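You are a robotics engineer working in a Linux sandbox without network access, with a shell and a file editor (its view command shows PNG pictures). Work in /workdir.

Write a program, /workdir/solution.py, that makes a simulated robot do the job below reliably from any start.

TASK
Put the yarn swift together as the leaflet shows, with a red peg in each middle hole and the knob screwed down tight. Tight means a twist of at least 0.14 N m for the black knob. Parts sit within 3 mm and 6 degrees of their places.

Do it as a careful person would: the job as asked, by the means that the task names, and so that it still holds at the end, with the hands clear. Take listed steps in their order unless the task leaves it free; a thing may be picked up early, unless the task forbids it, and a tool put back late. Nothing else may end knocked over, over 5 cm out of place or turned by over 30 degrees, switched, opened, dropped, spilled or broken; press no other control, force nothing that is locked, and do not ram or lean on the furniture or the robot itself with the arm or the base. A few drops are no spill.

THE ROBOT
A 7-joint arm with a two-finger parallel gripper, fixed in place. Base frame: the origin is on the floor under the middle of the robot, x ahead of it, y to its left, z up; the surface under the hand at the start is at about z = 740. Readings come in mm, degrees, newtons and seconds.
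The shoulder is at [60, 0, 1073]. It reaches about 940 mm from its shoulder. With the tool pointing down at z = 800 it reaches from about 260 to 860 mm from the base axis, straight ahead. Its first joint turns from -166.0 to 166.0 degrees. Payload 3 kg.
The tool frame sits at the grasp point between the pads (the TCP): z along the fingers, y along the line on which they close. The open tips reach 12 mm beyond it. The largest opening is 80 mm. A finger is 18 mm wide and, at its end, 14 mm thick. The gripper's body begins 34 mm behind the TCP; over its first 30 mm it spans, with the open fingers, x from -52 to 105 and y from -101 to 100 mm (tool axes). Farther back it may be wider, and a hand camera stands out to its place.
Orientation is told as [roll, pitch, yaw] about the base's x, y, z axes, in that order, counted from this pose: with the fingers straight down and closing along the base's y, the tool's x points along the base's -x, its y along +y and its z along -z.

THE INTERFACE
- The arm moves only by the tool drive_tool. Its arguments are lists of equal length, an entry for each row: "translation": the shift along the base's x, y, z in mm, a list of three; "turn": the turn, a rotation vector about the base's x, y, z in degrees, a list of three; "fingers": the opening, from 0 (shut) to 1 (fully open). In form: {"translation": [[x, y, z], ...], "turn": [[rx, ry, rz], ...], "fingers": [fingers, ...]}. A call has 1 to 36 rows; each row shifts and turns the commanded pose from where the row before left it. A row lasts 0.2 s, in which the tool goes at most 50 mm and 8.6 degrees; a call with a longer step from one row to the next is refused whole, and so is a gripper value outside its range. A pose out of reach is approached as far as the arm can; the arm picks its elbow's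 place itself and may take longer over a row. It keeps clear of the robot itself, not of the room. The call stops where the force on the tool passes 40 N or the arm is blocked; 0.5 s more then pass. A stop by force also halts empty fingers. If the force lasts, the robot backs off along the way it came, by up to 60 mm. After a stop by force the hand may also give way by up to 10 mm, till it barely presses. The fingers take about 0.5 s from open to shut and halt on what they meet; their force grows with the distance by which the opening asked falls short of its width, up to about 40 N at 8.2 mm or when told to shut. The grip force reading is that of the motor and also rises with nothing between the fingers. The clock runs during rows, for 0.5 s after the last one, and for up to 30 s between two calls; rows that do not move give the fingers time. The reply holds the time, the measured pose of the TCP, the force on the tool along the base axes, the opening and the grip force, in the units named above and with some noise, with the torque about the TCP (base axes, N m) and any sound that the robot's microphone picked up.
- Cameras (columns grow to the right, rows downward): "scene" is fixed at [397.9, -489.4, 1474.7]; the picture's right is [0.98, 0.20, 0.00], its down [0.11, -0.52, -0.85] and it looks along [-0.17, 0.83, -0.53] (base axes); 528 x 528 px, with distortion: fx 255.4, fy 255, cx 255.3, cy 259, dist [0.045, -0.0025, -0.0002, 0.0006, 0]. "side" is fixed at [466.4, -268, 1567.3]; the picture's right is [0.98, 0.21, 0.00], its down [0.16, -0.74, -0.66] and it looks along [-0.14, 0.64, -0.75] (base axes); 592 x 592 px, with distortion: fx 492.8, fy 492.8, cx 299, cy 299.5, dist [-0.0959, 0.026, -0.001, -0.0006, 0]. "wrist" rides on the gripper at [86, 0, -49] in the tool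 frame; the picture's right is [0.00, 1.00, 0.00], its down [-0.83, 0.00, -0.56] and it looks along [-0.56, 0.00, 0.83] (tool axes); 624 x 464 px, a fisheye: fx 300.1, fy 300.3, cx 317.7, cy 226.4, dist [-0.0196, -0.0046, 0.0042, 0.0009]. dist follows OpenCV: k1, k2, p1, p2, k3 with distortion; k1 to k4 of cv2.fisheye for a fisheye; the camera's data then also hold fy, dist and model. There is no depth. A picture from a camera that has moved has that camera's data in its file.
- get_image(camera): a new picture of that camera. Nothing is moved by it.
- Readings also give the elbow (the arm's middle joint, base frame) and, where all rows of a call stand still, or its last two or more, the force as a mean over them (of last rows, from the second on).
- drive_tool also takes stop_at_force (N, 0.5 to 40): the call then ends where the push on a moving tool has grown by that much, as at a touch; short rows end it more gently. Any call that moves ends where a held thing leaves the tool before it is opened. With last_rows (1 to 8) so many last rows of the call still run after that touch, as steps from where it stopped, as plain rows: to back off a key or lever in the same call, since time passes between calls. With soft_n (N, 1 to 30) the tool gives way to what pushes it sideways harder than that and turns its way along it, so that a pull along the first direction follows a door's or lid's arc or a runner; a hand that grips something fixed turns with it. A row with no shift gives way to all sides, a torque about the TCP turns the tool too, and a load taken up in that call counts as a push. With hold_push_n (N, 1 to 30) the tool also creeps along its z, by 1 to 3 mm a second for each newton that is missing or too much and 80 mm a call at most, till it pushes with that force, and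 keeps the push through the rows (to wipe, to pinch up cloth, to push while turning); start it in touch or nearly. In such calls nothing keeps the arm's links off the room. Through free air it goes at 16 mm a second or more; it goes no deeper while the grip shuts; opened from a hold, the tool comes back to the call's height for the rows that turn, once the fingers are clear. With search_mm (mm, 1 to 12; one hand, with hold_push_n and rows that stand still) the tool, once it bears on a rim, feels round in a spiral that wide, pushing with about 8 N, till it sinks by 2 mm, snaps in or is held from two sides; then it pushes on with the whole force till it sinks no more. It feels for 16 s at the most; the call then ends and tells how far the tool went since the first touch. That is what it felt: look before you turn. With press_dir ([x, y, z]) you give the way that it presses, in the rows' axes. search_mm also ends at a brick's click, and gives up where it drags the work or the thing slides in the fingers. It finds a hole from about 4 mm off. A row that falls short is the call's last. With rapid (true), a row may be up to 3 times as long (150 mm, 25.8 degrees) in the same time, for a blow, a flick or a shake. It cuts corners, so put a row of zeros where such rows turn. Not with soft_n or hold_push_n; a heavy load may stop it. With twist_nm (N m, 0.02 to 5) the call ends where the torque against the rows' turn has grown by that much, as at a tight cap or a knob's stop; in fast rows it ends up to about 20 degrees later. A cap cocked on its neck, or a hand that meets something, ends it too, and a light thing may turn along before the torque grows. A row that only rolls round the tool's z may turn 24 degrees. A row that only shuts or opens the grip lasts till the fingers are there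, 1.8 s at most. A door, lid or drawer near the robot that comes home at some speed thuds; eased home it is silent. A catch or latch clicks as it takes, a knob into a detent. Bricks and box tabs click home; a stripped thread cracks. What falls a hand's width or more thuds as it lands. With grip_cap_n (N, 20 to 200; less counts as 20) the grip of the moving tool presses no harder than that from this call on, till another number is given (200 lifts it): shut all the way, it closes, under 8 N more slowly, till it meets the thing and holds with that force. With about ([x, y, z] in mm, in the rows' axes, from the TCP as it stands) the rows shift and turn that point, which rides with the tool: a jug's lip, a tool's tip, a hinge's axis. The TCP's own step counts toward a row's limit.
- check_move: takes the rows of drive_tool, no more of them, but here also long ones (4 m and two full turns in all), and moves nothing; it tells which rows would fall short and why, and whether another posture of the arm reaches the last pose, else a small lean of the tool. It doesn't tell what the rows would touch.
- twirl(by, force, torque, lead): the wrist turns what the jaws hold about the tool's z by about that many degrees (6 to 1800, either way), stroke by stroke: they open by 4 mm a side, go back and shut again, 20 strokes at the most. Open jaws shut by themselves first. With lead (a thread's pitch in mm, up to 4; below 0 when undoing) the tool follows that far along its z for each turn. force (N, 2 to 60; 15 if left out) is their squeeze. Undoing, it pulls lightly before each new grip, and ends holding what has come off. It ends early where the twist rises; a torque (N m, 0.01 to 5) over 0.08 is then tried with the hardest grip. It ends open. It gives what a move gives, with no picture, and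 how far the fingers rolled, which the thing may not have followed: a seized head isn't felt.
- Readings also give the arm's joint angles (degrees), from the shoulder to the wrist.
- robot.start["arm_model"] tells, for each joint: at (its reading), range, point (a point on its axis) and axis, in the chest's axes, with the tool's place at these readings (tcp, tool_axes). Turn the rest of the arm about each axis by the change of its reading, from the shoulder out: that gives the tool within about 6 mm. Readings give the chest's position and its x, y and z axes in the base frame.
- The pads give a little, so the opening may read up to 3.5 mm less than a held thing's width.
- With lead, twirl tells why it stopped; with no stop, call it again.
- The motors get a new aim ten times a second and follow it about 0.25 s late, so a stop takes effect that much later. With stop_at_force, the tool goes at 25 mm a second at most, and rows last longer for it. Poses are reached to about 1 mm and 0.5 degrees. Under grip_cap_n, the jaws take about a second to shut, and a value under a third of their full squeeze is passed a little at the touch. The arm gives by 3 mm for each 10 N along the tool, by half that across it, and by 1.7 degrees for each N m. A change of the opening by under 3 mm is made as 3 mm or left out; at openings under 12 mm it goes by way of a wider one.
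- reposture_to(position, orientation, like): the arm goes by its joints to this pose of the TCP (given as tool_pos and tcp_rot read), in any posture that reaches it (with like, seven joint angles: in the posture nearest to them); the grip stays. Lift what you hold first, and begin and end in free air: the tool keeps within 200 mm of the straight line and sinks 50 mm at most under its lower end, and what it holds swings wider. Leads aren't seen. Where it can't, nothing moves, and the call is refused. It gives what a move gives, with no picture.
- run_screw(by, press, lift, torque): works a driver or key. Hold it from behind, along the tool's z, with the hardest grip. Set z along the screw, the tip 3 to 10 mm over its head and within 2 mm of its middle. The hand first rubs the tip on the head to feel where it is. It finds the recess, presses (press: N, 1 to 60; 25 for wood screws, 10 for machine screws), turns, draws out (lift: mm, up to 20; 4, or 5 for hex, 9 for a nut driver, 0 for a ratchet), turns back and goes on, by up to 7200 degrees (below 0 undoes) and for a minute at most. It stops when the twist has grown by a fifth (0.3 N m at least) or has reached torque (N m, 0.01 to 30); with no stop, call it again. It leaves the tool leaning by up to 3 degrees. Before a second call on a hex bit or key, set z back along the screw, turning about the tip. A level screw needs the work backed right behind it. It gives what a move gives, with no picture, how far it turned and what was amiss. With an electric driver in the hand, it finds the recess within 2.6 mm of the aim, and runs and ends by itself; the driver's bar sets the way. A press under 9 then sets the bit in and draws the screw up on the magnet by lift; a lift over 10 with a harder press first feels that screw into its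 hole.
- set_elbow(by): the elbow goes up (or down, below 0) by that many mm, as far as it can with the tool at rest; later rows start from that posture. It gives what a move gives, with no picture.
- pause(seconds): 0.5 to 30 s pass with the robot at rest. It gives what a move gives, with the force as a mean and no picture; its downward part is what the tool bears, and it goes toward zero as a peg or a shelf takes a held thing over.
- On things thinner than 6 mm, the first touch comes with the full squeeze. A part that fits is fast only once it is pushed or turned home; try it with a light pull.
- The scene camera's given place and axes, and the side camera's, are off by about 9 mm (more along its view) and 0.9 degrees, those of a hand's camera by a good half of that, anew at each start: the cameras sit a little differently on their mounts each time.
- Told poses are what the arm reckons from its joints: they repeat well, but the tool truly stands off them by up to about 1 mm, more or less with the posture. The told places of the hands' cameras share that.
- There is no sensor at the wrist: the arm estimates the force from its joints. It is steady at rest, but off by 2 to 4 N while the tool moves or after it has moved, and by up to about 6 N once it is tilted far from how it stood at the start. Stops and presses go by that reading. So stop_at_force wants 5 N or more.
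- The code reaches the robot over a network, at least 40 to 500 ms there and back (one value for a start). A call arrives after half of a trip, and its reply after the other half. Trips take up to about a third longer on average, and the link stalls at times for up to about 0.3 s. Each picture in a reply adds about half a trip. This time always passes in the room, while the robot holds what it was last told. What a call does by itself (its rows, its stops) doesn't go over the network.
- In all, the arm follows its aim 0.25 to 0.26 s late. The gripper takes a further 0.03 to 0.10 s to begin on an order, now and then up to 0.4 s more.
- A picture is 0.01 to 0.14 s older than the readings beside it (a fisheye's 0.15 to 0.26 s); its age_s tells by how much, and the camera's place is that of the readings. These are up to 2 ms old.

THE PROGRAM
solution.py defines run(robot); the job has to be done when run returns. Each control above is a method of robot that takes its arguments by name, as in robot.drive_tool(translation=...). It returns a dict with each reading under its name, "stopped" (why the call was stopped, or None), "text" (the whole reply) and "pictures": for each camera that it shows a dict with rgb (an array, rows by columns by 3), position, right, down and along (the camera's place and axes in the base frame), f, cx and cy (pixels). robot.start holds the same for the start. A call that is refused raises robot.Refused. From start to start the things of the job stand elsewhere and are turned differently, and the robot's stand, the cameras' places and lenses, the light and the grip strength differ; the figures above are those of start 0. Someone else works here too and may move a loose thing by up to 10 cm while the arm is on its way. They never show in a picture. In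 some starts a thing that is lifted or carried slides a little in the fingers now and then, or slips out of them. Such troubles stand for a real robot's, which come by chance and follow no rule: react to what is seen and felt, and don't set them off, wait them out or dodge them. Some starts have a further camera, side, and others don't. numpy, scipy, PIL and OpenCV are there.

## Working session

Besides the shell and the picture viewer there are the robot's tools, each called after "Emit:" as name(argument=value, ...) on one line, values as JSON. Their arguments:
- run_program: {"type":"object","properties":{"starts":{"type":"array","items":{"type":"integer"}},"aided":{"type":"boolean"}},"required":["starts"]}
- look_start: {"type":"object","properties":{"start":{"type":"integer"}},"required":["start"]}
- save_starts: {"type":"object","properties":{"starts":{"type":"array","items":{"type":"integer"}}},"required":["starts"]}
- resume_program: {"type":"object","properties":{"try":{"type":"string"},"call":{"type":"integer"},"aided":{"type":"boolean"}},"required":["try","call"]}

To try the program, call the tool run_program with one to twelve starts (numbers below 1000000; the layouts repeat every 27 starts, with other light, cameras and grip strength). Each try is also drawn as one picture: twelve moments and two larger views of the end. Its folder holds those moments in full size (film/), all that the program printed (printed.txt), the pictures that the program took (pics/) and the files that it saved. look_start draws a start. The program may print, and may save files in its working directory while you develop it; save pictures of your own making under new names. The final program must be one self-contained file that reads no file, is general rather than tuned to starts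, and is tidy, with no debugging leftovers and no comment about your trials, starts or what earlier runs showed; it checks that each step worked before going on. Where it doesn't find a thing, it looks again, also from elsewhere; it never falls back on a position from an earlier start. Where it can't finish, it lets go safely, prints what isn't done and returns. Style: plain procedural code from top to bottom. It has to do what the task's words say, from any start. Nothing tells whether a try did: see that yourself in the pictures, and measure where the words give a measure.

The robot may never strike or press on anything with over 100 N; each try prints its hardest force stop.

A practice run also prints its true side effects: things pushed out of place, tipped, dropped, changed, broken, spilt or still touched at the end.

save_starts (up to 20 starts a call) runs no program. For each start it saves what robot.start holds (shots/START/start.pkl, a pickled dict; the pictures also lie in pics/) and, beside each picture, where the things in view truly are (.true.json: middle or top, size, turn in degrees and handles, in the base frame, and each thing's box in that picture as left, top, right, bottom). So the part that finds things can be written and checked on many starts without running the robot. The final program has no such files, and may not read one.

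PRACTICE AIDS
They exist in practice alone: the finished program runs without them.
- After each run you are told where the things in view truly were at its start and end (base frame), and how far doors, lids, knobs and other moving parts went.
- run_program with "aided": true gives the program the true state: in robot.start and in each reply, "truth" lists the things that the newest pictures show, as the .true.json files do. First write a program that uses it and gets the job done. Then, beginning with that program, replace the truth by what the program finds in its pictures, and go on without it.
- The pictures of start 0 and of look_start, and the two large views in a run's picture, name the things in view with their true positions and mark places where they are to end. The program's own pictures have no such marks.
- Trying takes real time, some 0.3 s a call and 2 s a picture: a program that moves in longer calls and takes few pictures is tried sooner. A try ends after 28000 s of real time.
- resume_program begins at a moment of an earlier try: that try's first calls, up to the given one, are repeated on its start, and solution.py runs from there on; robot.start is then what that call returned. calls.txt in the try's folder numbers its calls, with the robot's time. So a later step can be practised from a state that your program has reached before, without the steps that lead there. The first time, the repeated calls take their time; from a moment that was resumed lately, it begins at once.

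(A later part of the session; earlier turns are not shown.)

```bash
cd /workdir && ls -la . src dev && wc -l src/*.py && cat dev/build.sh && cat src/1_*.py src/2_*.py
```

```text
.:
total 100
drwxr-xr-x 10 agent agent  4096 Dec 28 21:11 .
drwxr-xr-x 22 root  root   4096 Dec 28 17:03 ..
drwxr-xr-x  2 agent agent  4096 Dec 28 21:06 dev
drwxr-xr-x  2 agent agent  4096 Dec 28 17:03 pics
drwxr-xr-x 65 agent agent  4096 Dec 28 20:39 runs
drwxr-xr-x 42 agent agent  4096 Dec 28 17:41 shots
-rw-r--r--  1 agent agent 56532 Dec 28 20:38 solution.py
drwxr-xr-x  2 agent agent  4096 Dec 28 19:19 src
drwxr-xr-x  2 agent agent  4096 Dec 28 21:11 src_v1
drwxr-xr-x  3 agent agent  4096 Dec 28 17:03 start0
drwxr-xr-x  2 agent agent  4096 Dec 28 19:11 view

dev:
total 208
drwxr-xr-x  2 agent agent  4096 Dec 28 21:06 .
drwxr-xr-x 10 agent agent  4096 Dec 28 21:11 ..
-rwxr-xr-x  1 agent agent   184 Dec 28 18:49 build.sh
-rw-r--r--  1 agent agent  2612 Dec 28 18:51 bundle.py
-rw-r--r--  1 agent agent 56995 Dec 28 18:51 cal.pkl
-rw-r--r--  1 agent agent  1749 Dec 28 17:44 cam.py
-rw-r--r--  1 agent agent  5114 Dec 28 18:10 collect.py
-rw-r--r--  1 agent agent  1897 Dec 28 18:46 colstat.py
-rw-r--r--  1 agent agent   879 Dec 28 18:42 data.py
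-rw-r--r--  1 agent agent  6287 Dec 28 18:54 dims.py
-rwxr-xr-x  1 agent agent  1735 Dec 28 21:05 ins
-rwxr-xr-x  1 agent agent   229 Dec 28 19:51 lg
-rw-r--r--  1 agent agent  2861 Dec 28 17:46 lib0.py
-rw-r--r--  1 agent agent   894 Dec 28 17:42 mont.py
-rw-r--r--  1 agent agent  2552 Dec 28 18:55 mounts.pkl
-rwxr-xr-x  1 agent agent   129 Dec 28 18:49 py
-rwxr-xr-x  1 agent agent   614 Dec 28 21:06 qs
-rw-r--r--  1 agent agent  1852 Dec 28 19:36 rp.py
-rw-r--r--  1 agent agent 58816 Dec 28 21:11 sol.py
-rw-r--r--  1 agent agent   337 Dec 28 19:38 sub.py
-rw-r--r--  1 agent agent   817 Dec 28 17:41 sum.py
-rwxr-xr-x  1 agent agent  1356 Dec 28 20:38 tr
-rw-r--r--  1 agent agent  1686 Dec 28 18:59 vt.py

src:
total 84
drwxr-xr-x  2 agent agent  4096 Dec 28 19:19 .
drwxr-xr-x 10 agent agent  4096 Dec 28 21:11 ..
-rw-r--r--  1 agent agent 11867 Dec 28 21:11 1_model.py
-rw-r--r--  1 agent agent 15294 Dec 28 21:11 2_vision.py
-rw-r--r--  1 agent agent  5990 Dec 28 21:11 3_motion.py
-rw-r--r--  1 agent agent  4825 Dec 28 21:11 4_finding.py
-rw-r--r--  1 agent agent  7891 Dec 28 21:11 5_handling.py
-rw-r--r--  1 agent agent  6213 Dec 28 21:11 6_room.py
-rw-r--r--  1 agent agent  6842 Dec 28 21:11 7_job.py
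-rw-r--r--  1 agent agent  5201 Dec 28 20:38 debug.py
  258 src/1_model.py
  294 src/2_vision.py
  155 src/3_motion.py
  112 src/4_finding.py
  212 src/5_handling.py
  130 src/6_room.py
  183 src/7_job.py
   78 src/debug.py
 1422 total
#!/bin/bash
cd /workdir; cat src/[0-9]_*.py > dev/sol.py
if [ "$1" = debug ]; then cat dev/sol.py src/debug.py > solution.py; elif [ "$1" = final ]; then cp dev/sol.py solution.py; fi
"""Put the yarn swift together: collar, dark arm, pale arm and knob on the foot, then the pegs.

Every thing is modelled as a few convex pieces. The same pieces are fitted to the edges in the
wrist camera's pictures, tell what hides what, and keep the hand clear of obstacles.
Lengths are in mm, angles in degrees, and poses are 4 x 4 matrices.
"""
import itertools
from types import SimpleNamespace

import cv2
import numpy as np
from numpy.linalg import inv, norm
from scipy.spatial import ConvexHull, cKDTree
from scipy.spatial.transform import Rotation

# ---------------------------------------------------------------- geometry


def pose(x=0.0, y=0.0, z=0.0, roll=0.0, pitch=0.0, yaw=0.0):
    matrix = np.eye(4)
    matrix[:3, :3] = Rotation.from_euler("xyz", [roll, pitch, yaw], degrees=True).as_matrix()
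    matrix[:3, 3] = x, y, z
    return matrix


def angles(matrix):
    """Roll, pitch and yaw of a pose."""
    return np.degrees([np.arctan2(matrix[2, 1], matrix[2, 2]),
                       np.arctan2(-matrix[2, 0], np.hypot(matrix[0, 0], matrix[1, 0])),
                       np.arctan2(matrix[1, 0], matrix[0, 0])])


def place(matrix, points):
    return np.asarray(points, float) @ matrix[:3, :3].T + matrix[:3, 3]


def raised(matrix, height):
    return pose(z=height) @ matrix


def levelled(matrix, height=0.0):
    """The pose stood upright about the point at this height on its z axis."""
    return pose(*place(matrix, (0, 0, height)), yaw=angles(matrix)[2]) @ pose(z=-height)


def lean(matrix):
    return np.degrees(np.arccos(np.clip(matrix[2, 2], -1, 1)))


def motion(six):
    """The pose for a shift (first three values) and a rotation vector (last three)."""
    matrix = pose(*six[:3])
    matrix[:3, :3] = Rotation.from_rotvec(six[3:], degrees=True).as_matrix()
    return matrix


def difference(start, end):
    """The shift and the rotation vector, along the base's axes, from one pose to another."""
    turn = Rotation.from_matrix(end[:3, :3] @ start[:3, :3].T)
    return end[:3, 3] - start[:3, 3], turn.as_rotvec(degrees=True)


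def unit(vectors):
    return vectors / np.maximum(norm(vectors, axis=-1, keepdims=True), 1e-9)


def convex(colour, corners, spacing=8):
    """A convex piece: its mesh, its bounding planes and points spread over its skin."""
    hull = ConvexHull(np.array(corners, float))
    walls, low, high = np.unique(hull.equations.round(6), axis=0), hull.min_bound, hull.max_bound
    grid = np.stack(np.meshgrid(*[np.linspace(a, b, int((b - a) / spacing) + 2)
                                  for a, b in zip(low, high)]), -1).reshape(-1, 3)
    depths = grid @ walls[:, :3].T + walls[:, 3]
    depth, normal = depths.max(1), walls[depths.argmax(1), :3]
    points = (grid - depth[:, None] * normal)[abs(depth) < spacing / 2]
    return SimpleNamespace(colour=colour, hull=hull, walls=walls, skin=points,
                           middle=(low + high) / 2, half=(high - low) / 2)


def box(colour, xs, ys, zs, bevel=0.0, spacing=8):
    corners = np.array(list(itertools.product(xs, ys, zs)), float)
    inward = bevel * np.sign(corners.mean(0) - corners)
    return convex(colour, np.concatenate([corners + inward * (1 - axis) for axis in np.eye(3)]), spacing)


def lathe(colour, profile, x=0.0):
    """A round piece from (radius, height) pairs."""
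    sides = 72 if profile[0][0] > 60 else 32
    return convex(colour, [(x + r * np.cos(a), r * np.sin(a), z) for r, z in profile
                           for a in np.arange(sides) * 2 * np.pi / sides])


def hole(x, z, radius=5.15):
    return lathe("hole", [(radius, z), (radius, z + 0.05)], x)


def drawing(colour, x, y, width, height):
    """An oval printed on the leaflet's slanted face."""
    rim = [(x + width / 2 * np.cos(a), y + height / 2 * np.sin(a), z)
           for z in (0.2, 0.4) for a in np.arange(24) * np.pi / 12]
    return convex(colour, place(pose(y=-1.4, roll=60.5), rim), 30)


class Thing:
    """A rigid thing with its pose. It rides on its base, if it has one."""

    def __init__(self, name, pieces, at=np.eye(4), base=None, **traits):
        vars(self).update(name=name, pieces=pieces, pose=at, base=base, known=False, seat=None,
                          rests=[np.eye(4)], fallen_grips=[])
        vars(self).update(traits)


class Setback(Exception):
    """A try at a step has failed."""


def skin(item):
    return place(item.pose, np.concatenate([piece.skin for piece in item.pieces]))


# ---------------------------------------------------------------- the kit and the hand

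ARM_HOLES = (-180, -145, -110, 110, 145, 180)
MIDDLE_HOLES = (-145, 145)
BLOCK_HOLES = (-75, -25, 25, 75)
ACROSS = (-14.9, 14.9)

FOOT = [lathe("teal", [(69, 0), (70, 11), (69, 13.6), (30, 29)]),
        lathe("teal", [(29, 27), (22.4, 34)]),
        lathe("steel", [(5, 34), (5, 66), (4, 81)])]
COLLAR = [lathe("brass", [(17.9, 0), (18.2, 14)]), hole(0, 14, 5.8)]
DARK_ARM = [box("dark", (-205, -15.2), ACROSS, (0, 20), 0.7),
            box("dark", (15.2, 205), ACROSS, (0, 20), 0.7),
            box("notch", (-30, 30), (-14.8, 14.8), (0.1, 10), 0.7),
            *[hole(x, 20) for x in ARM_HOLES]]
PALE_ARM = [box("pale", (-205, -15.2), ACROSS, (0, 20), 0.7),
            box("pale", (15.2, 205), ACROSS, (0, 20), 0.7),
            box("pale", (-17, 17), ACROSS, (10, 20), 0.7),
            *[hole(x, 20) for x in (0, *ARM_HOLES)]]
KNOB = [lathe("black", [(10.1, 0), (11, 10)]),
        lathe("black", [(11, 9), (15.9, 13.3), (16.6, 26.5), (13.9, 30)])]
PEG = [lathe("tenon", [(4, 0), (4.7, 1.5), (4.7, 15)]),
       lathe("red", [(7.55, 15), (8, 90)]),
       lathe("red", [(8, 87), (10.85, 94), (10.9, 102.3), (9.85, 104.4), (5.2, 107.7)])]
BLOCK = [box("pale", (-100, 100), (-30, 30), (0, 18), 0.9)]
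LEAFLET = [convex("paper", [(x, y, z) for x in (-210, 210)
                            for y, z in ((-1, 0), (149, 265), (195, 0))], 12),
           drawing("teal", -151, 187, 90, 54), drawing("faded", -50, 170, 66, 39),
           drawing("faded", 51, 176, 37, 22), drawing("brass", -50, 204, 18, 15),
           drawing("brass", -15, 261, 25, 21), drawing("black", -115, 130, 21, 22),
           drawing("black", -151, 73, 16, 17)]

PALM = [convex("hand", [(x, y, z) for y in (-102, 102)
                        for x, z in ((-52, -34), (15, -34), (33, -40), (33, -100), (-52, -100))]),
        box("hand", (33, 105), (-24, 24), (-90, -34)),
        box("hand", (-52, 52), (-52, 52), (-200, -100))]
FINGER = [box("pad", (-9.5, 9.5), (0, 14.5), (-6, 12)),
          convex("hand", [(x, y, z) for x in (-10, 10)
                          for y, z in ((7, -6), (15, -6), (29, -24), (29, -36), (12, -36))])]
NOMINAL_TABLE = 740.0
SHOULDER = np.array([60.0, 0.0, 1073.0])
TRUNK = Thing("robot", [box("robot", (-130, 130), (-130, 130), (-350, 150), spacing=25)], pose(*SHOULDER))
DOWN = pose(pitch=180)

# Colours as log(red / green), log(green / blue) and a quarter of the log brightness,
# all taken against the table top.
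COLOURS = {"table": (0, 0, -0.05), "teal": (-0.36, -0.05, -0.15), "faded": (-0.14, -0.01, -0.07),
           "brass": (0.21, 0.72, -0.14), "dark": (0.28, 0.25, -0.19), "pale": (0.2, 0.34, -0.05),
           "red": (0.68, 0.13, -0.16), "black": (0, -0.02, -0.29)}
EDGE_COLOURS = {**COLOURS, "notch": (0.28, 0.25, -0.27), "tenon": (0.24, 0.36, -0.14)}

# How far a pose may be off in x, y, z and about these axes.
SLIDING = (8, 8, 1, 0.02, 0.02, 5)
SLIDING_ROUND = (8, 8, 1, 0.02, 0.02, 0.01)
TUMBLED = (10, 10, 15, 8, 8, 5)
LEANING = (0.5, 0.5, 0.5, 6, 6, 0.01)
ROCKING = (0.02, 0.02, 0.5, 2, 2, 2)
NOTCHED = (0.1, 0.1, 0.2, 0.3, 0.3, 1)
THREADED = (0.5, 0.5, 5, 1, 1, 0.01)
PLACED = (0.5, 0.5, 5, 3, 3, 2)
RELEASED = (2, 2, 2, 3, 3, 3)
GRIPPED = (4, 0.7, 3, 0.4, 5, 0.5)

state = SimpleNamespace()


def on_side(height, middle, yaws, pitch=90):
    """Poses of a round thing on its side, with the middle of its axis at a height over the origin."""
    return [pose(z=height, pitch=pitch, yaw=yaw) @ pose(z=-middle) for yaw in yaws]


def lay_out_kit():
    """Enter the things of the job in the state, all still to be found.

    A stencil is a plan of rounded bars (x, y, length, width) of some colours at a height, to be
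    tried at some yaws. Rests are the ways in which a thing may lie under its stencil. Turns are
    the yaws that leave it as it is. A grip is the TCP's place (x, z) in its frame; for a thing that
    has fallen over, the hand's pitch goes with it. Play is how far it can move on its base.
    """
    round_one = dict(yaws=[0], turns=range(0, 360, 15))
    long_one = dict(yaws=range(0, 180, 3), turns=(0, 180))
    arm = dict(long_one, width=30, grips=[(35, 17), (70, 17), (-35, 17), (100, 17)])
    state.foot = Thing("foot", FOOT, **round_one, width=10, grips=[(0, 64)],
                       rests=[pose(yaw=yaw) for yaw in range(0, 360, 12)],
                       stencil=(["teal"], 12, [(0, 0, 136, 136)]))
    state.collar = Thing("collar", COLLAR, **round_one, width=36, grips=[(0, 17)], play=NOTCHED,
                         rests=[np.eye(4), *on_side(18, 7, range(0, 180, 30))], fallen_grips=[(-2, 10, -45)],
                         stencil=(["brass"], 10, [(0, 0, 34, 34)]))
    state.dark = Thing("dark arm", DARK_ARM, **arm, play=ROCKING, stencil=(["dark"], 14, [(0, 0, 410, 28)]))
    state.pale = Thing("pale arm", PALE_ARM, **arm, play=NOTCHED, stencil=(["pale"], 18, [(0, 0, 410, 28)]))
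    state.knob = Thing("knob", KNOB, **round_one, width=32, grips=[(0, 23)], play=THREADED,
                       rests=[np.eye(4), pose(z=30, pitch=180), *on_side(16.6, 18, range(0, 360, 40))],
                       fallen_grips=[(-3, 21, -45), (0, 12, -138)], stencil=(["black"], 22, [(0, 0, 30, 30)]))
    state.block = Thing("peg block", BLOCK, **long_one, stencil=(["pale", "red"], 14, [(0, 0, 200, 56)]))
    state.leaflet = Thing("leaflet", LEAFLET, yaws=range(0, 360, 4), stencil=(
        ["teal", "faded"], 155, [(-153, 100, 90, 70), (-50, 74, 64, 54), (51, 83, 36, 30), (151, 80, 32, 28)]))
    peg = dict(yaws=range(0, 180, 6), turns=range(0, 360, 15), width=16, grips=[(0, 78)], play=LEANING,
               rests=on_side(9.5, 61, (0, 180), 87.6), fallen_grips=[(-7, 72, -45), (-7, 72, -52)],
               stencil=(["red"], 10, [(0, 0, 94, 17)]))
    state.pegs = [Thing(f"peg {n}", PEG, pose(x, 0, 5), state.block, **peg) for n, x in enumerate(BLOCK_HOLES, 1)]
    state.things = [state.foot, state.dark, state.pale, state.leaflet, state.block, state.collar,
                    state.knob, *state.pegs]


def family(item):
    """A thing and all that rides on it."""
    return [item] + [member for rider in state.things if rider.base is item for member in family(rider)]


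def put(item, at):
    """Give a thing a new pose. What rides on it goes along."""
    change = at @ inv(item.pose)
    for member in family(item):
        member.pose = change @ member.pose


def others(*items):
    """All things whose place is known, but for these, their riders and what the hand holds."""
    left_out = [member for item in (*items, state.held) if item for member in family(item)]
    return [member for item in state.things if item.known and not item.base
            for member in family(item) if member not in left_out]


def missing():
    """The things whose place is not known."""
    return [item for item in state.things if not item.base and not item.known]


def hand(tool, gap):
    """The hand as things, with the fingers this far apart."""
    return [Thing("palm", PALM, tool), Thing("finger", FINGER, tool @ pose(y=gap / 2)),
            Thing("finger", FINGER, tool @ pose(y=-gap / 2, yaw=180))]


def load(tool):
    """What the hand holds, as it would be with the tool at this pose."""
    return [Thing(item.name, item.pieces, tool @ inv(state.tool) @ item.pose)
            for item in (family(state.held) if state.held else [])]


# ---------------------------------------------------------------- pictures


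def camera_pose(picture):
    matrix = pose(*picture["position"])
    axes = np.column_stack([picture["right"], picture["down"], picture["along"]])
    matrix[:3, :3] = Rotation.from_matrix(axes).as_matrix()
    return matrix


def develop(picture):
    """A wrist picture, balanced against the table top, with the hand as it took it."""
    rgb = np.asarray(picture["rgb"], np.float32)
    coarse = rgb[::6, ::6].reshape(-1, 3)
    rgb = rgb / np.median(coarse[coarse.min(1) >= np.percentile(coarse.min(1), 55)], 0)
    light = cv2.morphologyEx(cv2.medianBlur(rgb.min(2), 5), cv2.MORPH_CLOSE, np.ones((61, 61)))
    light = np.maximum(cv2.blur(light, (21, 21)), 0.3)
    logs = np.log(cv2.GaussianBlur(rgb, (0, 0), 0.7) + 0.05)
    hue = np.dstack([logs[..., 0] - logs[..., 1], logs[..., 1] - logs[..., 2], logs.mean(2) / 4])
    level = hue - np.log(light)[..., None] * np.float32([0, 0, 0.25])
    label = np.argmin([np.square(level - np.float32(colour)).sum(2) for colour in COLOURS.values()], 0)
    return SimpleNamespace(lens=picture, rgb=rgb ** 2.2, hue=hue, label=label.astype(np.uint8),
                           tool=state.tool, gap=state.gap, load=load(state.tool))


def eye(view):
    return view.tool @ state.mount


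def project(view, points):
    x, y, z = place(inv(eye(view)), points).T
    off_axis = np.hypot(x, y) + 1e-9
    angle = np.arctan2(off_axis, z)
    scale = angle * np.polyval([*view.lens["dist"][::-1], 1], np.minimum(angle, 1.3) ** 2) / off_axis
    return np.column_stack([view.lens["cx"] + view.lens["f"] * x * scale,
                            view.lens["cy"] + view.lens["fy"] * y * scale])


def in_frame(view, pixels):
    rows, columns = view.rgb.shape[:2]
    inside = ((pixels > 4) & (pixels < (columns - 5, rows - 5))).all(1)
    return inside & (norm(pixels - (view.lens["cx"], view.lens["cy"]), axis=1) < 0.5 * columns)


def sample(image, pixels):
    return cv2.remap(image, pixels.astype(np.float32), None, cv2.INTER_LINEAR,
                     borderMode=cv2.BORDER_REPLICATE)


def cast(origin, rays, things):
    """For each ray: the distance to the first piece it meets, that piece's colour and owner."""
    nearest = np.full(len(rays), np.inf)
    colour, owner = np.full(len(rays), "table"), np.full(len(rays), -1)
    for index, item in enumerate(things):
        start, ways = place(inv(item.pose), origin), rays @ item.pose[:3, :3]
        for piece in item.pieces:
            to_middle = piece.middle - start
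            close = np.flatnonzero(to_middle @ to_middle - (ways @ to_middle) ** 2
                                   < piece.half @ piece.half)
            if len(close):
                slope = ways[close] @ piece.walls[:, :3].T + 1e-12
                reach = -(piece.walls[:, :3] @ start + piece.walls[:, 3]) / slope
                enter = np.where(slope < 0, reach, -np.inf).max(1)
                leave = np.where(slope > 0, reach, np.inf).min(1)
                met = (enter > 0) & (enter < leave) & (enter < nearest[close])
                nearest[close[met]] = enter[met]
                colour[close[met]], owner[close[met]] = piece.colour, index
    return nearest, colour, owner


def outline(piece, start, pitch):
    """Points on a piece's outline as seen from start, a pitch (radians) apart, with normals."""
    hull = piece.hull
    facing = hull.equations[:, :3] @ start + hull.equations[:, 3] > 0
    face, side = np.nonzero(facing[:, None] & ~facing[hull.neighbors])
    a, b = (hull.points[hull.simplices[face, (side + k) % 3]] - start for k in (1, 2))
    normal = unit(np.cross(a, b))
    normal *= np.sign(normal @ (start - piece.middle))[:, None]
    spans = norm(unit(a) - unit(b), axis=1)
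    ends = np.cumsum(spans)
    marks = np.arange(pitch / 2, spans.sum(), pitch)
    edge = np.searchsorted(ends, marks)
    share = (ends[edge] - marks) / spans[edge]
    weight_a, weight_b = share / norm(a[edge], axis=1), (1 - share) / norm(b[edge], axis=1)
    share = (weight_a / (weight_a + weight_b))[:, None]
    return start + share * a[edge] + (1 - share) * b[edge], normal[edge]


def expected_edges(view, item, around):
    """Where a thing's outline should show.

    Gives points, outward normals, the changes of colour, and which points are inner details.
    """
    origin, pixel = eye(view)[:3, 3], 1 / view.lens["f"]
    start = place(inv(item.pose), origin)
    found = [outline(piece, start, pixel * (2 if piece.colour == "hole" else 4))
             for piece in item.pieces]
    own = np.concatenate([[piece.colour] * len(points)
                          for piece, (points, _) in zip(item.pieces, found)])
    points = place(item.pose, np.concatenate([points for points, _ in found]))
    normals = np.concatenate([normals for _, normals in found]) @ item.pose[:3, :3].T
    keep = in_frame(view, project(view, points)) & np.isin(own, [*COLOURS, "notch", "hole"])
    points, normals, own = points[keep], normals[keep], own[keep]
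    rays, distance = unit(points - origin), norm(points - origin, axis=1)
    fingers = hand(view.tool, view.gap)
    things = [item, *fingers, *[other for other in around + view.load if other.name != item.name]]
    _, inner, owner = cast(origin, rays - normals * pixel, things)
    behind, outer, _ = cast(origin, rays + 3 * normals * pixel, things)
    keep = (owner == 0) & (inner == own) & (outer != own) & (behind > distance - 10)
    keep &= ~np.isin(outer, ["pad", "hole", "steel"])
    beside, part, _ = cast(origin, rays + 6 * normals * pixel, fingers)
    keep &= beside > distance + np.where(part == "pad", 60, -15)
    change = [(0, 0, -1) if a == "hole"
              else np.subtract(EDGE_COLOURS[a], EDGE_COLOURS.get(b, COLOURS["table"]))
              for a, b in zip(own[keep], outer[keep])]
    detail = (own == "hole") | np.isin(outer, ["notch", "tenon"])
    return points[keep], normals[keep], unit(np.reshape(change, (-1, 3))), detail[keep]


def seen_edges(view, item, around, reach):
    """Search across the expected outline for the real one.

    Gives, for the outer outline and for the details: the points, how each one's pixel moves across
    the outline per mm, how many pixels outward the real edge lies, and whether one was found.
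    """
    points, normals, change, detail = expected_edges(view, item, around)
    if len(points) < 3:
        return []
    pixels = project(view, points)
    tangents = np.cross(normals, unit(points - eye(view)[:3, 3]))
    along, outward = unit(project(view, points + tangents) - pixels), project(view, points + normals) - pixels
    across = outward - along * (outward * along).sum(1, keepdims=True)
    slopes, across = normals * norm(across, axis=1, keepdims=True), unit(across)
    steps = np.arange(-reach - 1.5, reach + 2, 0.5)
    signal = np.einsum("psc,pc->ps", sample(view.hue, pixels[:, None] + steps[:, None] * across[:, None]), change)
    drop = signal[:, :-6] - signal[:, 6:]
    best = (drop * (1 - 0.4 * (steps[3:-3] / reach) ** 2)).argmax(1)
    found = (drop[np.arange(len(best)), best] > 0.045) & (best > 0) & (best < drop.shape[1] - 1)
    offset = steps[3:-3][best]
    for _ in range(2):
        window = offset[:, None] + np.linspace(-2.25, 2.25, 10)
        colours = sample(view.rgb, pixels[:, None] + window[..., None] * across[:, None])
        contrast = colours[:, 0] - colours[:, -1]
        share = np.einsum("psc,pc->ps", colours - colours[:, -1:], contrast)
        share /= (contrast ** 2).sum(1, keepdims=True) + 1e-9
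        offset = offset + np.clip(0.5 * share.clip(0, 1).sum(1) - 2.5, -0.75, 0.75)
    return [(points[part], slopes[part], offset[part], found[part]) for part in (~detail, detail)]


def levers(frame, points, slopes):
    """How the edges' pixels move with a shift and a turn along the axes of a frame."""
    points, slopes = place(inv(frame), points), slopes @ frame[:3, :3]
    return np.c_[slopes, np.radians(np.cross(points, slopes))]


def solve(blocks, stiffness, moved, reach):
    """One robust least-squares step from blocks of edges, and how well the blocks then agree."""
    step = np.zeros(len(moved))
    for width in (0.6 * reach, 0.3 * reach, 0.3 * reach):
        normal, pull = stiffness, -stiffness @ moved
        for rows, offset, found in blocks:
            # The edges of one thing err together, so their joint weight is capped.
            weight = found * min(4, 120 / (found.sum() + 1))
            weighted = rows.T * weight / (1 + ((offset - rows @ step) / width) ** 2) ** 2
            normal, pull = normal + weighted @ rows, pull + weighted @ offset
        step = np.linalg.solve(normal, pull)
    counts = np.array([len(found) for _, _, found in blocks])
    # An edge agrees if it lies within about a pixel and half a millimetre of the model.
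    agree = np.array([(found & (abs(offset - rows @ step) < 1 + 0.45 * norm(rows[:, :3], axis=1))).sum()
                      for rows, offset, found in blocks])
    say = np.minimum(counts, 30)
    return step, (agree / np.maximum(counts, 1)) @ say / (say.sum() + 4)


def fit(item, views, play, frame=None, reaches=(12, 8, 5, 3, 3)):
    """Fit the pose of a thing, with its riders, to the pictures.

    play tells how far it may be off along and about the axes of the frame (by default, level axes
    through the thing's origin). Gives the share of its outline that is confirmed.
    """
    start, members = item.pose, family(item)
    frame = levelled(start) if frame is None else frame
    around = others(item) + ([] if item is state.held else members)
    stiffness, moved = np.diag(1 / np.square(play)), np.zeros(6)
    for reach in reaches:
        blocks = [(levers(frame, points, slopes), offset, found) for view in views for member in members
                  for points, slopes, offset, found in seen_edges(view, member, around, reach)]
        step, confirmed = solve(blocks, stiffness, moved, reach)
        moved += step
        put(item, frame @ motion(moved) @ inv(frame) @ start)
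    return confirmed


def fit_from(starts, enough, item, views, *how):
    """Fit a thing from one starting pose after another, until enough of it is confirmed."""
    best = (-1, None)
    for start in starts:
        put(item, start)
        confirmed = fit(item, views, *how)
        if confirmed > best[0] + 0.03:
            best = confirmed, item.pose
        if confirmed > enough:
            break
    put(item, best[1])
    return best[0]


def calibrate(views, items, reaches):
    """Fit the camera's mount and the table's height, together with things standing on the table.

    Gives the share of their outlines that is confirmed.
    """
    play = np.r_[6, 6, 10, 1, 1, 1, 1, np.tile([30, 30, 10], len(items)),
                 np.tile([0.5, 0.5, 0.5, 0.1, 0.1, 0.1], len(views))]
    first_view = 7 + 3 * len(items)
    stiffness, moved = np.diag(1 / np.square(play)), np.zeros(len(play))
    mount, table = state.mount, state.table
    starts, tools = [item.pose for item in items], [view.tool for view in views]
    for reach in reaches:
        blocks = []
        for (v, view), (i, item) in itertools.product(enumerate(views), enumerate(items)):
            for points, slopes, offset, found in seen_edges(view, item, others(), reach):
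                rows = np.zeros((len(points), len(play)))
                rows[:, :6], rows[:, 6] = -levers(eye(view), points, slopes), slopes[:, 2]
                rows[:, 7 + 3 * i + np.arange(3)] = levers(item.pose, points, slopes)[:, [0, 1, 5]]
                rows[:, first_view + 6 * v + np.arange(6)] = -levers(view.tool, points, slopes)
                blocks.append((rows, offset, found))
        step, confirmed = solve(blocks, stiffness, moved, reach)
        moved += step
        state.mount, state.table = mount @ motion(moved[:6]), table + moved[6]
        for item, start, (x, y, yaw) in zip(items, starts, moved[7:first_view].reshape(-1, 3)):
            item.pose = start @ pose(x, y, moved[6], yaw=yaw)
        for view, tool, six in zip(views, tools, moved[first_view:].reshape(-1, 6)):
            view.tool = tool @ motion(six)
    for view, tool in zip(views, tools):
        view.tool = tool
    return confirmed


def colour_map(views, colours, height, grid, hiding):
    """A plan of the plane at this height: the share of pictures that show these colours there."""
    points = np.c_[grid.reshape(-1, 2), np.full(grid[..., 0].size, height)]
    shown, seen = np.zeros(len(points)), np.zeros(len(points))
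    for view in views:
        pixels, origin = project(view, points), eye(view)[:3, 3]
        index = np.flatnonzero(in_frame(view, pixels))
        rays = points[index] - origin
        in_front = hand(view.tool, view.gap) + view.load + hiding
        index = index[cast(origin, unit(rays), in_front)[0] > norm(rays, axis=1)]
        column, row = pixels[index].round().astype(int).T
        seen[index] += 1
        shown[index] += np.isin(view.label[row, column], [list(COLOURS).index(c) for c in colours])
    return (shown / (seen + 0.2)).reshape(grid.shape[:2]).astype(np.float32)


def stencil_matches(views, item, level, hiding, count):
    """The best places (score, pose) for a thing's stencil, with the thing this high over the table."""
    (colours, height, bars), yaws, level, cell = item.stencil, item.yaws, state.table + level, 4
    xs, ys = np.arange(-400, 1200, cell), np.arange(-1100, 1100, cell)
    grid = np.stack(np.meshgrid(xs, ys, indexing="ij"), -1)
    plan = colour_map(views, colours, level + height, grid, hiding)
    size = int(max(np.hypot(abs(x) + length / 2, y) + width / 2 + 20 for x, y, length, width in bars) / cell)
    u, v = np.mgrid[-size:size + 1, -size:size + 1] * cell
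    scores = np.empty((len(yaws), *plan.shape), np.float32)
    for score, yaw in zip(scores, np.radians(yaws)):
        along, across = u * np.cos(yaw) + v * np.sin(yaw), v * np.cos(yaw) - u * np.sin(yaw)
        out = np.min([np.hypot(np.maximum(abs(along - x) - (length - width) / 2, 0), across - y) - width / 2
                      for x, y, length, width in bars], 0)
        inside, ring = out < 0, (out > 10) & (out < 22)
        score[:] = cv2.filter2D(plan, -1, inside / inside.sum() - ring / ring.sum())
    best, matches = scores.max(0), []
    for _ in range(count):
        i, j = np.unravel_index(best.argmax(), best.shape)
        matches.append((best[i, j], pose(xs[i], ys[j], level, yaw=yaws[scores[:, i, j].argmax()])))
        best[norm(grid - grid[i, j], axis=2) < 40] = -1
    return matches


def find(item, views):
    """Search the pictures for a thing that rests on the table, or else leans on something."""
    best = (0, item.pose)
    for height, play in ((0, SLIDING), (0, TUMBLED), (30, TUMBLED), (60, TUMBLED)):
        for score, at in stencil_matches(views, item, height, others(item), 3):
            if score > 0.2:
                confirmed = fit_from([at @ rest for rest in item.rests], 0.75, item, views, play)
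                merit = confirmed + score / 4 - 0.08 * (play is TUMBLED)
                if confirmed > 0.5 and merit > best[0] and height_over_table([item]) > -4:
                    best = merit, item.pose
        if best[0] > 0.85:
            break
    put(item, best[1])
    item.known = best[0] > 0
```

```bash
cd /workdir && cat src/3_*.py src/4_*.py src/5_*.py
```

```text
# ---------------------------------------------------------------- moving

FAR = 40.0
HOVER = 60
SAFE_HEIGHT = 240


def polar(tool):
    """A tool pose as distance and bearing from the shoulder, height, roll, pitch and relative yaw."""
    x, y, _ = tool[:3, 3] - SHOULDER
    bearing = np.degrees(np.arctan2(y, x))
    roll, pitch, yaw = angles(tool @ DOWN)
    return np.array([np.hypot(x, y), bearing, tool[2, 3], roll, pitch, (yaw - bearing + 135) % 360 - 135])


def from_polar(distance, bearing, z, roll=0.0, pitch=0.0, yaw=0.0):
    return pose(*SHOULDER[:2], yaw=bearing) @ pose(distance, 0, z, roll, pitch, yaw) @ DOWN


def spare_reach(tool):
    """How far the arm is from being stretched out."""
    axis = tool[:3, 2]
    inward = SHOULDER - place(tool, (0, 0, -207))
    to_shoulder = inward - 88 * unit(inward - axis * (inward @ axis))
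    return 719.4 - norm(to_shoulder)


def clearances(movers, things):
    """How near the movers come to each of the things."""
    skins = [skin(item) for item in things]
    points = np.concatenate(skins)
    gaps = np.full(len(points), FAR)
    for mover in movers:
        local = place(inv(mover.pose), points)
        for piece in mover.pieces:
            close = np.flatnonzero((abs(local - piece.middle) < piece.half + FAR).all(1))
            depth = (local[close] @ piece.walls[:, :3].T + piece.walls[:, 3]).max(1)
            gaps[close] = np.minimum(gaps[close], depth)
    return np.minimum.reduceat(gaps, np.cumsum([0] + [len(points) for points in skins[:-1]]))


def height_over_table(things):
    return min(place(item.pose, piece.hull.points)[:, 2].min()
               for item in things for piece in item.pieces) - state.table


def way(start, end, step, turn=7.0):
    """Tool poses from one polar pose to another, in steps of no more than these."""
    change = end - start
    length = norm([change[0], np.radians(change[1]) * max(start[0], end[0]), change[2]])
    turning = norm([change[3], change[4], change[1] + change[5]])
    count = int(max(length / step, turning / turn)) + 1
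    return [from_polar(*between) for between in np.linspace(start, end, count + 1)[1:]]


def set_tool(tool):
    if state.held:
        put(state.held, tool @ inv(state.tool) @ state.held.pose)
    state.tool = tool


def read(reply):
    """Take in the readings of a reply. Gives the reason why the call was stopped, if it was."""
    set_tool(pose(*reply["tool_pos"], *reply["tcp_rot"]) @ DOWN)
    state.gap = reply["finger_gap"]
    if state.held and state.gap < state.held.width / 2:
        lost, state.held = state.held, None
        lost.known = False
        raise Setback(f"the {lost.name} has slipped out of the fingers")
    return reply["stopped"]


def drive(poses, **options):
    """Take the tool through these poses, one in each row. Gives the reason for a stop, if any."""
    steps = [difference(a, b) for a, b in zip([state.tool, *poses], poses)]
    for first in range(0, len(steps), 36):
        rows = steps[first:first + 36]
        stopped = read(state.robot.drive_tool(
            translation=[shift.tolist() for shift, _ in rows], turn=[turn.tolist() for _, turn in rows],
            fingers=[state.opening / 80] * len(rows), **options))
        if stopped:
            return stopped
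    return None


def open_to(opening):
    state.opening = opening
    drive([state.tool])


def move(goal, step=12):
    """Go straight to a pose nearby."""
    stopped = drive(way(polar(state.tool), polar(goal), step, 3))
    if stopped:
        raise Setback(f"a short move was stopped: {stopped}")


def feel(goal, force):
    """Go to a pose nearby, ever more slowly, and stop at a touch. Tells whether there was one."""
    start, end = polar(state.tool), polar(goal)
    near = end + (start - end) * min(1, 8 / (norm(difference(state.tool, goal)[0]) + 1e-6))
    return bool(drive(way(start, near, 5, 2) + way(near, end, 1.5, 1), stop_at_force=force))


def route(goal):
    """Polar corners of a low and short way to a pose that stays in reach and clear of all things."""
    start, end, around = polar(state.tool), polar(goal), [TRUNK, *others()]
    best = (2, None)
    for lift, inward in sorted(itertools.product((0, 25, 50, 90, 140, 200, 280), (0, 100, 220)), key=sum):
        level = max(min(start[2], end[2]) + lift, state.table + SAFE_HEIGHT * bool(missing()))
        first, last = (np.r_[at[:2], max(at[2], level), at[3:]] for at in (start, end))
        inner = [np.r_[max(at[0] - inward, 400), at[1:]] for at in (first, last) if inward]
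        corners = [first, *inner, last]
        least = FAR
        for tool in [from_polar(*first)] + [tool for a, b in zip(corners, corners[1:]) for tool in way(a, b, 25, 5)]:
            movers = hand(tool, max(state.gap, state.opening)) + load(tool)
            least = min(least, 5 * spare_reach(tool), 3 * height_over_table(movers), *clearances(movers, around))
            if least <= best[0]:
                break
        else:
            best = least, [start, *corners, end]
        if best[0] >= 20:
            break
    if not best[1]:
        raise Setback("there is no free way")
    return best[1]


def travel(goal):
    """Go to a pose, over or around whatever is in the way."""
    corners, poses = route(goal), []
    for a, b in zip(corners, corners[1:]):
        if norm(b - a) > 0.01:
            leg = way(a, b, *((25, 5) if state.held else (40, 7)))
            poses += leg + leg[-1:]
    stopped = drive(poses)
    if stopped:
        raise Setback(f"the arm was stopped on its way: {stopped}")


def look():
    """Let the arm settle and take a picture."""
    read(state.robot.pause(seconds=0.5))
    picture = state.robot.get_image(camera="wrist")["pictures"]["wrist"]
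    if state.mount is None:
        state.mount = state.told_mount = inv(state.tool) @ camera_pose(picture)
    set_tool(camera_pose(picture) @ inv(state.told_mount))
    return develop(picture)


def look_from(tool):
    travel(tool)
    return look()


# ---------------------------------------------------------------- finding and checking things


def overview(bearing, distance=470):
    """A picture from high up. After each setback it is taken from a slightly different place."""
    bearing, distance = bearing + (0, 7, -7)[state.setbacks % 3], distance + (0, 40)[state.setbacks % 2]
    return look_from(from_polar(distance, np.clip(bearing, -70, 130), state.table + 410))


def spot(items, views):
    """Place things roughly by their stencils alone. Tells whether all of them show."""
    for item in items:
        score, at = stencil_matches(views, item, 0, [], 1)[0]
        put(item, at)
        item.known = score > 0.5
    return all(item.known for item in items)


def survey():
    """Find the large parts, calibrate the camera on them, and find everything else."""
    large, views = [state.foot, state.dark, state.pale], []
    state.mount, state.table = state.told_mount, NOMINAL_TABLE
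    for bearing in (polar(state.tool)[1], 45, 0, 90, -45):
        views.append(overview(bearing))
        if spot([state.foot], views):
            break
    middle = polar(state.foot.pose)[1]
    side = 1 if polar(state.tool)[1] > middle else -1
    views = []
    for offset in (32, 0, -32, -64, 64):
        views.append(overview(middle + side * offset))
        if len(views) >= 3 and spot(large, views):
            break
    else:
        raise Setback("the foot and the two arms are not all in sight")
    calibrate(views, large, (14, 10, 7, 5, 4))
    for item in (state.leaflet, state.block):
        find(item, views)

    distance, bearing = polar(state.pale.pose)[:2]
    near = [look_from(from_polar(min(distance, 680), bearing, state.table + 160, 0, pitch, yaw))
            for pitch, yaw in ((0, -90), (25, 90))]
    if calibrate(views + near, large, (14, 10, 7, 5, 4, 3, 3)) < 0.8 or not confirm(state.pale, near):
        raise Setback("the pictures do not agree with one another")
    take_stock(views)
    state.ground = ConvexHull(np.concatenate([skin(item)[:, :2] for item in others()]))


def confirm(item, views):
    """Fit a thing that has no base anew. Tells whether it is still about where it was."""
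    crossed = state.dark in family(item)[1:]
    spins = (0, 10, -10, 25, -25, 45, -45, 65, -65, 90) if crossed else [0]
    play = SLIDING if crossed or len(item.yaws) > 1 or lean(item.pose) > 1 else SLIDING_ROUND
    return fit_from([item.pose @ pose(yaw=spin) for spin in spins], 0.65, item, views, play) > 0.5


def check_seat(item, views):
    """See whether a thing sits in the seat that it was last brought to, or is near that at least."""
    base, offset = item.seat
    seat = base.pose @ offset
    put(item, seat)
    item.known = fit(item, views, PLACED) > 0.5
    off, askew = difference(seat, item.pose)
    if item.known and norm(off) < 2.5 and norm(askew) < 5.5:
        item.base = base
        put(item, seat @ pose(yaw=askew[2]))


def take_stock(views):
    """Check where all things are. Search for those that have moved, with more pictures if need be."""
    for item in state.things:
        if item.known and not item.base and item is not state.held:
            item.known = confirm(item, views)
    middle = polar(state.foot.pose)[1]
    for offset, distance in ((-20, 600), (20, 600), (55, 520), (-55, 520), (0, 400), (None, None)):
        for item in missing():
            if item.seat:
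                check_seat(item, views)
            if not item.base:
                find(item, views)
        if not missing():
            return
        if distance:
            views = views + [overview(middle + offset, distance)]
    raise Setback("not in sight: " + ", ".join(item.name for item in missing()))


def sight(item, view):
    """Fit a thing, and what it rides on, to a close picture."""
    if item.base:
        sight(item.base, view)
        before = item.pose
        if fit(item, [view], item.play) < 0.5:
            put(item, before)
            raise Setback(f"the {item.name} is not as it was")
    elif not confirm(item, [view]):
        item.known = False
        raise Setback(f"the {item.name} is no longer where it was")


def check_hold(view):
    """See how the held thing lies in the fingers."""
    item, before = state.held, state.held.pose
    local = inv(state.tool @ DOWN) @ item.pose
    centred = DOWN @ pose(local[0, 3], 0, local[2, 3], pitch=np.degrees(np.arctan2(local[0, 2], local[2, 2])))
    starts = [state.tool @ pose(x, 0, z, pitch=pitch) @ centred for x, z, pitch in (
        (0, 0, 0), (0, 7, 0), (7, 0, 0), (-7, 0, 0), (0, 3, 12), (0, 3, -12), (0, 3, 25), (0, 3, -25))]
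    if fit_from(starts, 0.65, item, [view], GRIPPED, state.tool, (28, 16, 9, 5, 3, 3)) < 0.5:
        put(item, before)
        raise Setback(f"the {item.name} cannot be made out in the fingers")


# ---------------------------------------------------------------- taking and placing

PITCHES = (0, 10, -10, 20, -20, 30, -30, 42)
ROOM = 20
PEG_TURNS = {turn: 4 * abs(np.cos(np.radians(turn))) for turn in range(0, 360, 15)}

# Where to aim, try after try: toward the camera and across, from where the pictures put the mouth.
AIMS = ((0, 0), (1, 0), (-1, 0), (0, 0.9), (0, -0.9), (2, 0), (-2, 0), (0, 0))


def any_turn(item, cost=0.0):
    return dict.fromkeys(item.turns, cost)


def grip_pose(item, grip):
    """The tool pose for a grip. A thing that leans in its seat is taken as if it stood straight."""
    return (levelled(item.pose, grip[2, 3]) if item.base else item.pose) @ grip


def stance(item, at, grip, around, turns):
    """The best way to hold a thing at a pose with a grip: its cost and the thing's turn.

    turns gives the turns that are allowed, each with a cost of its own.
    """
    best = (np.inf, None)
    for turn, cost in turns.items():
        tool = at @ pose(yaw=turn) @ grip
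        spare, yaw = min(spare_reach(tool), spare_reach(raised(tool, HOVER))), polar(tool)[5]
        if cost < best[0] and spare > 8 and -105 < yaw < 195 and lean(tool @ DOWN) < 55:
            movers = hand(tool, item.width + ROOM)
            gaps = np.r_[clearances(movers, around), 2 * height_over_table(movers)]
            cost += 80 / spare + abs(yaw - 30) / 150 + np.sum(30 / np.maximum(gaps, 1) - 30 / FAR)
            if gaps.min() > 1.5 and cost < best[0]:
                best = cost, turn
    return best


def plan_grip(item, outlook):
    """The best grip on a thing: its cost, the grip and the thing's turn.

    outlook gives, for a grip, the cost of what is to follow for each turn.
    """
    options = [(0, *grip) for grip in item.fallen_grips] if lean(item.pose) > 45 else [
        (3 * rank + (8 + abs(pitch) / 2 if pitch else 0), x, z, pitch)
        for pitch in PITCHES for rank, (x, z) in enumerate(item.grips)]
    around, best = family(item) + others(item), (np.inf, None, None)
    for cost, x, z, pitch in options:
        if cost < best[0]:
            grip = pose(x, 0, z, pitch=pitch) @ DOWN
            more, turn = stance(item, grip_pose(item, grip) @ inv(grip), grip, around, outlook(grip))
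            if cost + more < best[0]:
                best = cost + more, grip, turn
    return best


def bound_for(item, goal, turns):
    """The outlook for a thing that is to be carried to a goal and put there in one of these turns."""
    return lambda grip: any_turn(item, stance(item, goal, grip, others(item), turns)[0])


def reach_for(item, outlook):
    """Bring the open fingers around a thing."""
    _, grip, turn = plan_grip(item, outlook)
    if grip is None:
        raise Setback(f"there is no way to take the {item.name}")
    grip = pose(yaw=turn) @ grip
    state.opening = item.width + ROOM
    travel(raised(grip_pose(item, grip), HOVER))
    sight(item, look())
    move(raised(grip_pose(item, grip), 40))
    if feel(grip_pose(item, grip), 9):
        raise Setback(f"the hand met something over the {item.name}")
    sight(item, look())
    if norm(difference(state.tool, grip_pose(item, grip))[0]) > 6:
        raise Setback(f"the {item.name} is not between the fingers")
    move(grip_pose(item, grip))
    return turn


def close_on(item):
    open_to(0)
    if abs(state.gap - item.width) > 4:
        open_to(item.width + ROOM)
        raise Setback(f"the fingers did not close on the {item.name}")


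def pick(item, goal, turns):
    """Take a thing up, with a grip that suits its goal."""
    if state.held is item:
        return
    turn = reach_for(item, bound_for(item, goal, turns))
    close_on(item)
    item.origin, item.pose = item.pose, item.pose @ pose(yaw=turn)
    state.held, item.source, item.base, item.known = item, item.base, None, True
    move(raised(state.tool, 30), 6)
    check_hold(look())


def holding_at(at):
    """The tool pose that brings the held thing to this pose."""
    return at @ inv(state.held.pose) @ state.tool


def best_turn(at, turns):
    """The turn in which the held thing is best put at a pose."""
    turn = stance(state.held, at, inv(state.held.pose) @ state.tool, others(), turns)[1]
    if turn is None:
        raise Setback(f"there is no room to place the {state.held.name}")
    return turn


def let_go():
    """Open the fingers, see that the thing clings to neither, and lift the hand off."""
    item, state.held = state.held, None
    at, tool = item.pose, state.tool
    for nudge in (0, 2, -2):
        open_to(item.width + 5)
        feel(raised(tool @ pose(x=nudge), -2.5), 7)
        open_to(item.width + ROOM)
        put(item, at)
        confirmed = fit(item, [look()], RELEASED, None, (28, 16, 9, 5, 3))
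        aside = place(inv(state.tool) @ item.pose, place(inv(at), tool[:3, 3]))[1]
        if confirmed > 0.5 and abs(aside) < 5:
            break
    move(raised(state.tool, HOVER))


def set_down(at):
    """Put the held thing on the table."""
    item = state.held
    at = at @ pose(yaw=best_turn(at, any_turn(item)))
    travel(holding_at(raised(at, 25)))
    check_hold(look())
    move(holding_at(raised(at, 12)))
    feel(holding_at(raised(at, -3)), 7)
    let_go()
    put(item, pose(*item.pose[:2, 3] - at[:2, 3]) @ at)
    sight(item, look())


def shift(item, at):
    """Move a thing to another pose on the table."""
    pick(item, at, any_turn(item))
    set_down(at)


def insert(item, base, mouth, turns, depth, force, slack):
    """Take a thing and lower it into its seat, which lies depth under a mouth on the base.

    It goes down until it meets this force, or to slack under its seat.
    """
    def over_mouth(height, aim=(0, 0)):
        aside = place(pose(yaw=angles(state.tool)[2]), (*aim, height))
        return pose(*place(base.pose, mouth) + aside, yaw=angles(base.pose)[2] + turn)

    def sunk():
        return place(base.pose, mouth)[2] - item.pose[2, 3]

    turn, height = 0, 4
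    pick(item, over_mouth(-depth), turns)
    turn = best_turn(over_mouth(-depth), turns)
    item.seat = base, pose(*mouth) @ pose(z=-depth, yaw=turn)
    travel(holding_at(over_mouth(25)))
    for aim in AIMS:
        for _ in range(6):
            view = look()
            check_hold(view)
            sight(base, view)
            off, askew = difference(item.pose, over_mouth(height, aim))
            if norm(off[:2]) < 0.45 and abs(off[2]) < 2 and norm(askew) < 0.8:
                break
            move(holding_at(over_mouth(height, aim)))
        if sunk() < 1.5:
            feel(holding_at(over_mouth(-3.5, aim)), 6)
        if sunk() > 1.5:
            feel(holding_at(over_mouth(-depth - slack, aim)), force)
            if sunk() > depth - 2.5:
                return
        # The cross tips away under a push, so a peg has to go all the way back.
        height = 4 - (sunk() if base is state.foot else 0)
        move(holding_at(over_mouth(height, aim)))
    raise Setback(f"the {item.name} does not go into its seat")


def leave_seated():
    """Let go of the held thing and see that it sits in its seat."""
    item = state.held
    let_go()
    view = look()
    sight(item.seat[0], view)
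    check_seat(item, [view])
    if not item.base:
        raise Setback(f"the {item.name} does not sit right")


def plug_in(peg, base, mouth, depth):
    """Stand a peg in a hole. The fingers best close along the base, which then gives way sideways."""
    insert(peg, base, mouth, PEG_TURNS, depth, 6, 4)
    move(holding_at(base.pose @ peg.seat[1]))
    leave_seated()


def put_back():
    """Return the held thing to where it was taken from."""
    item = state.held
    if item.source is state.block:
        along = place(inv(state.block.pose), item.origin[:3, 3])[0]
        plug_in(item, state.block, (min(BLOCK_HOLES, key=lambda x: abs(x - along)), 0, 18), 13)
    else:
        set_down(item.origin)
```

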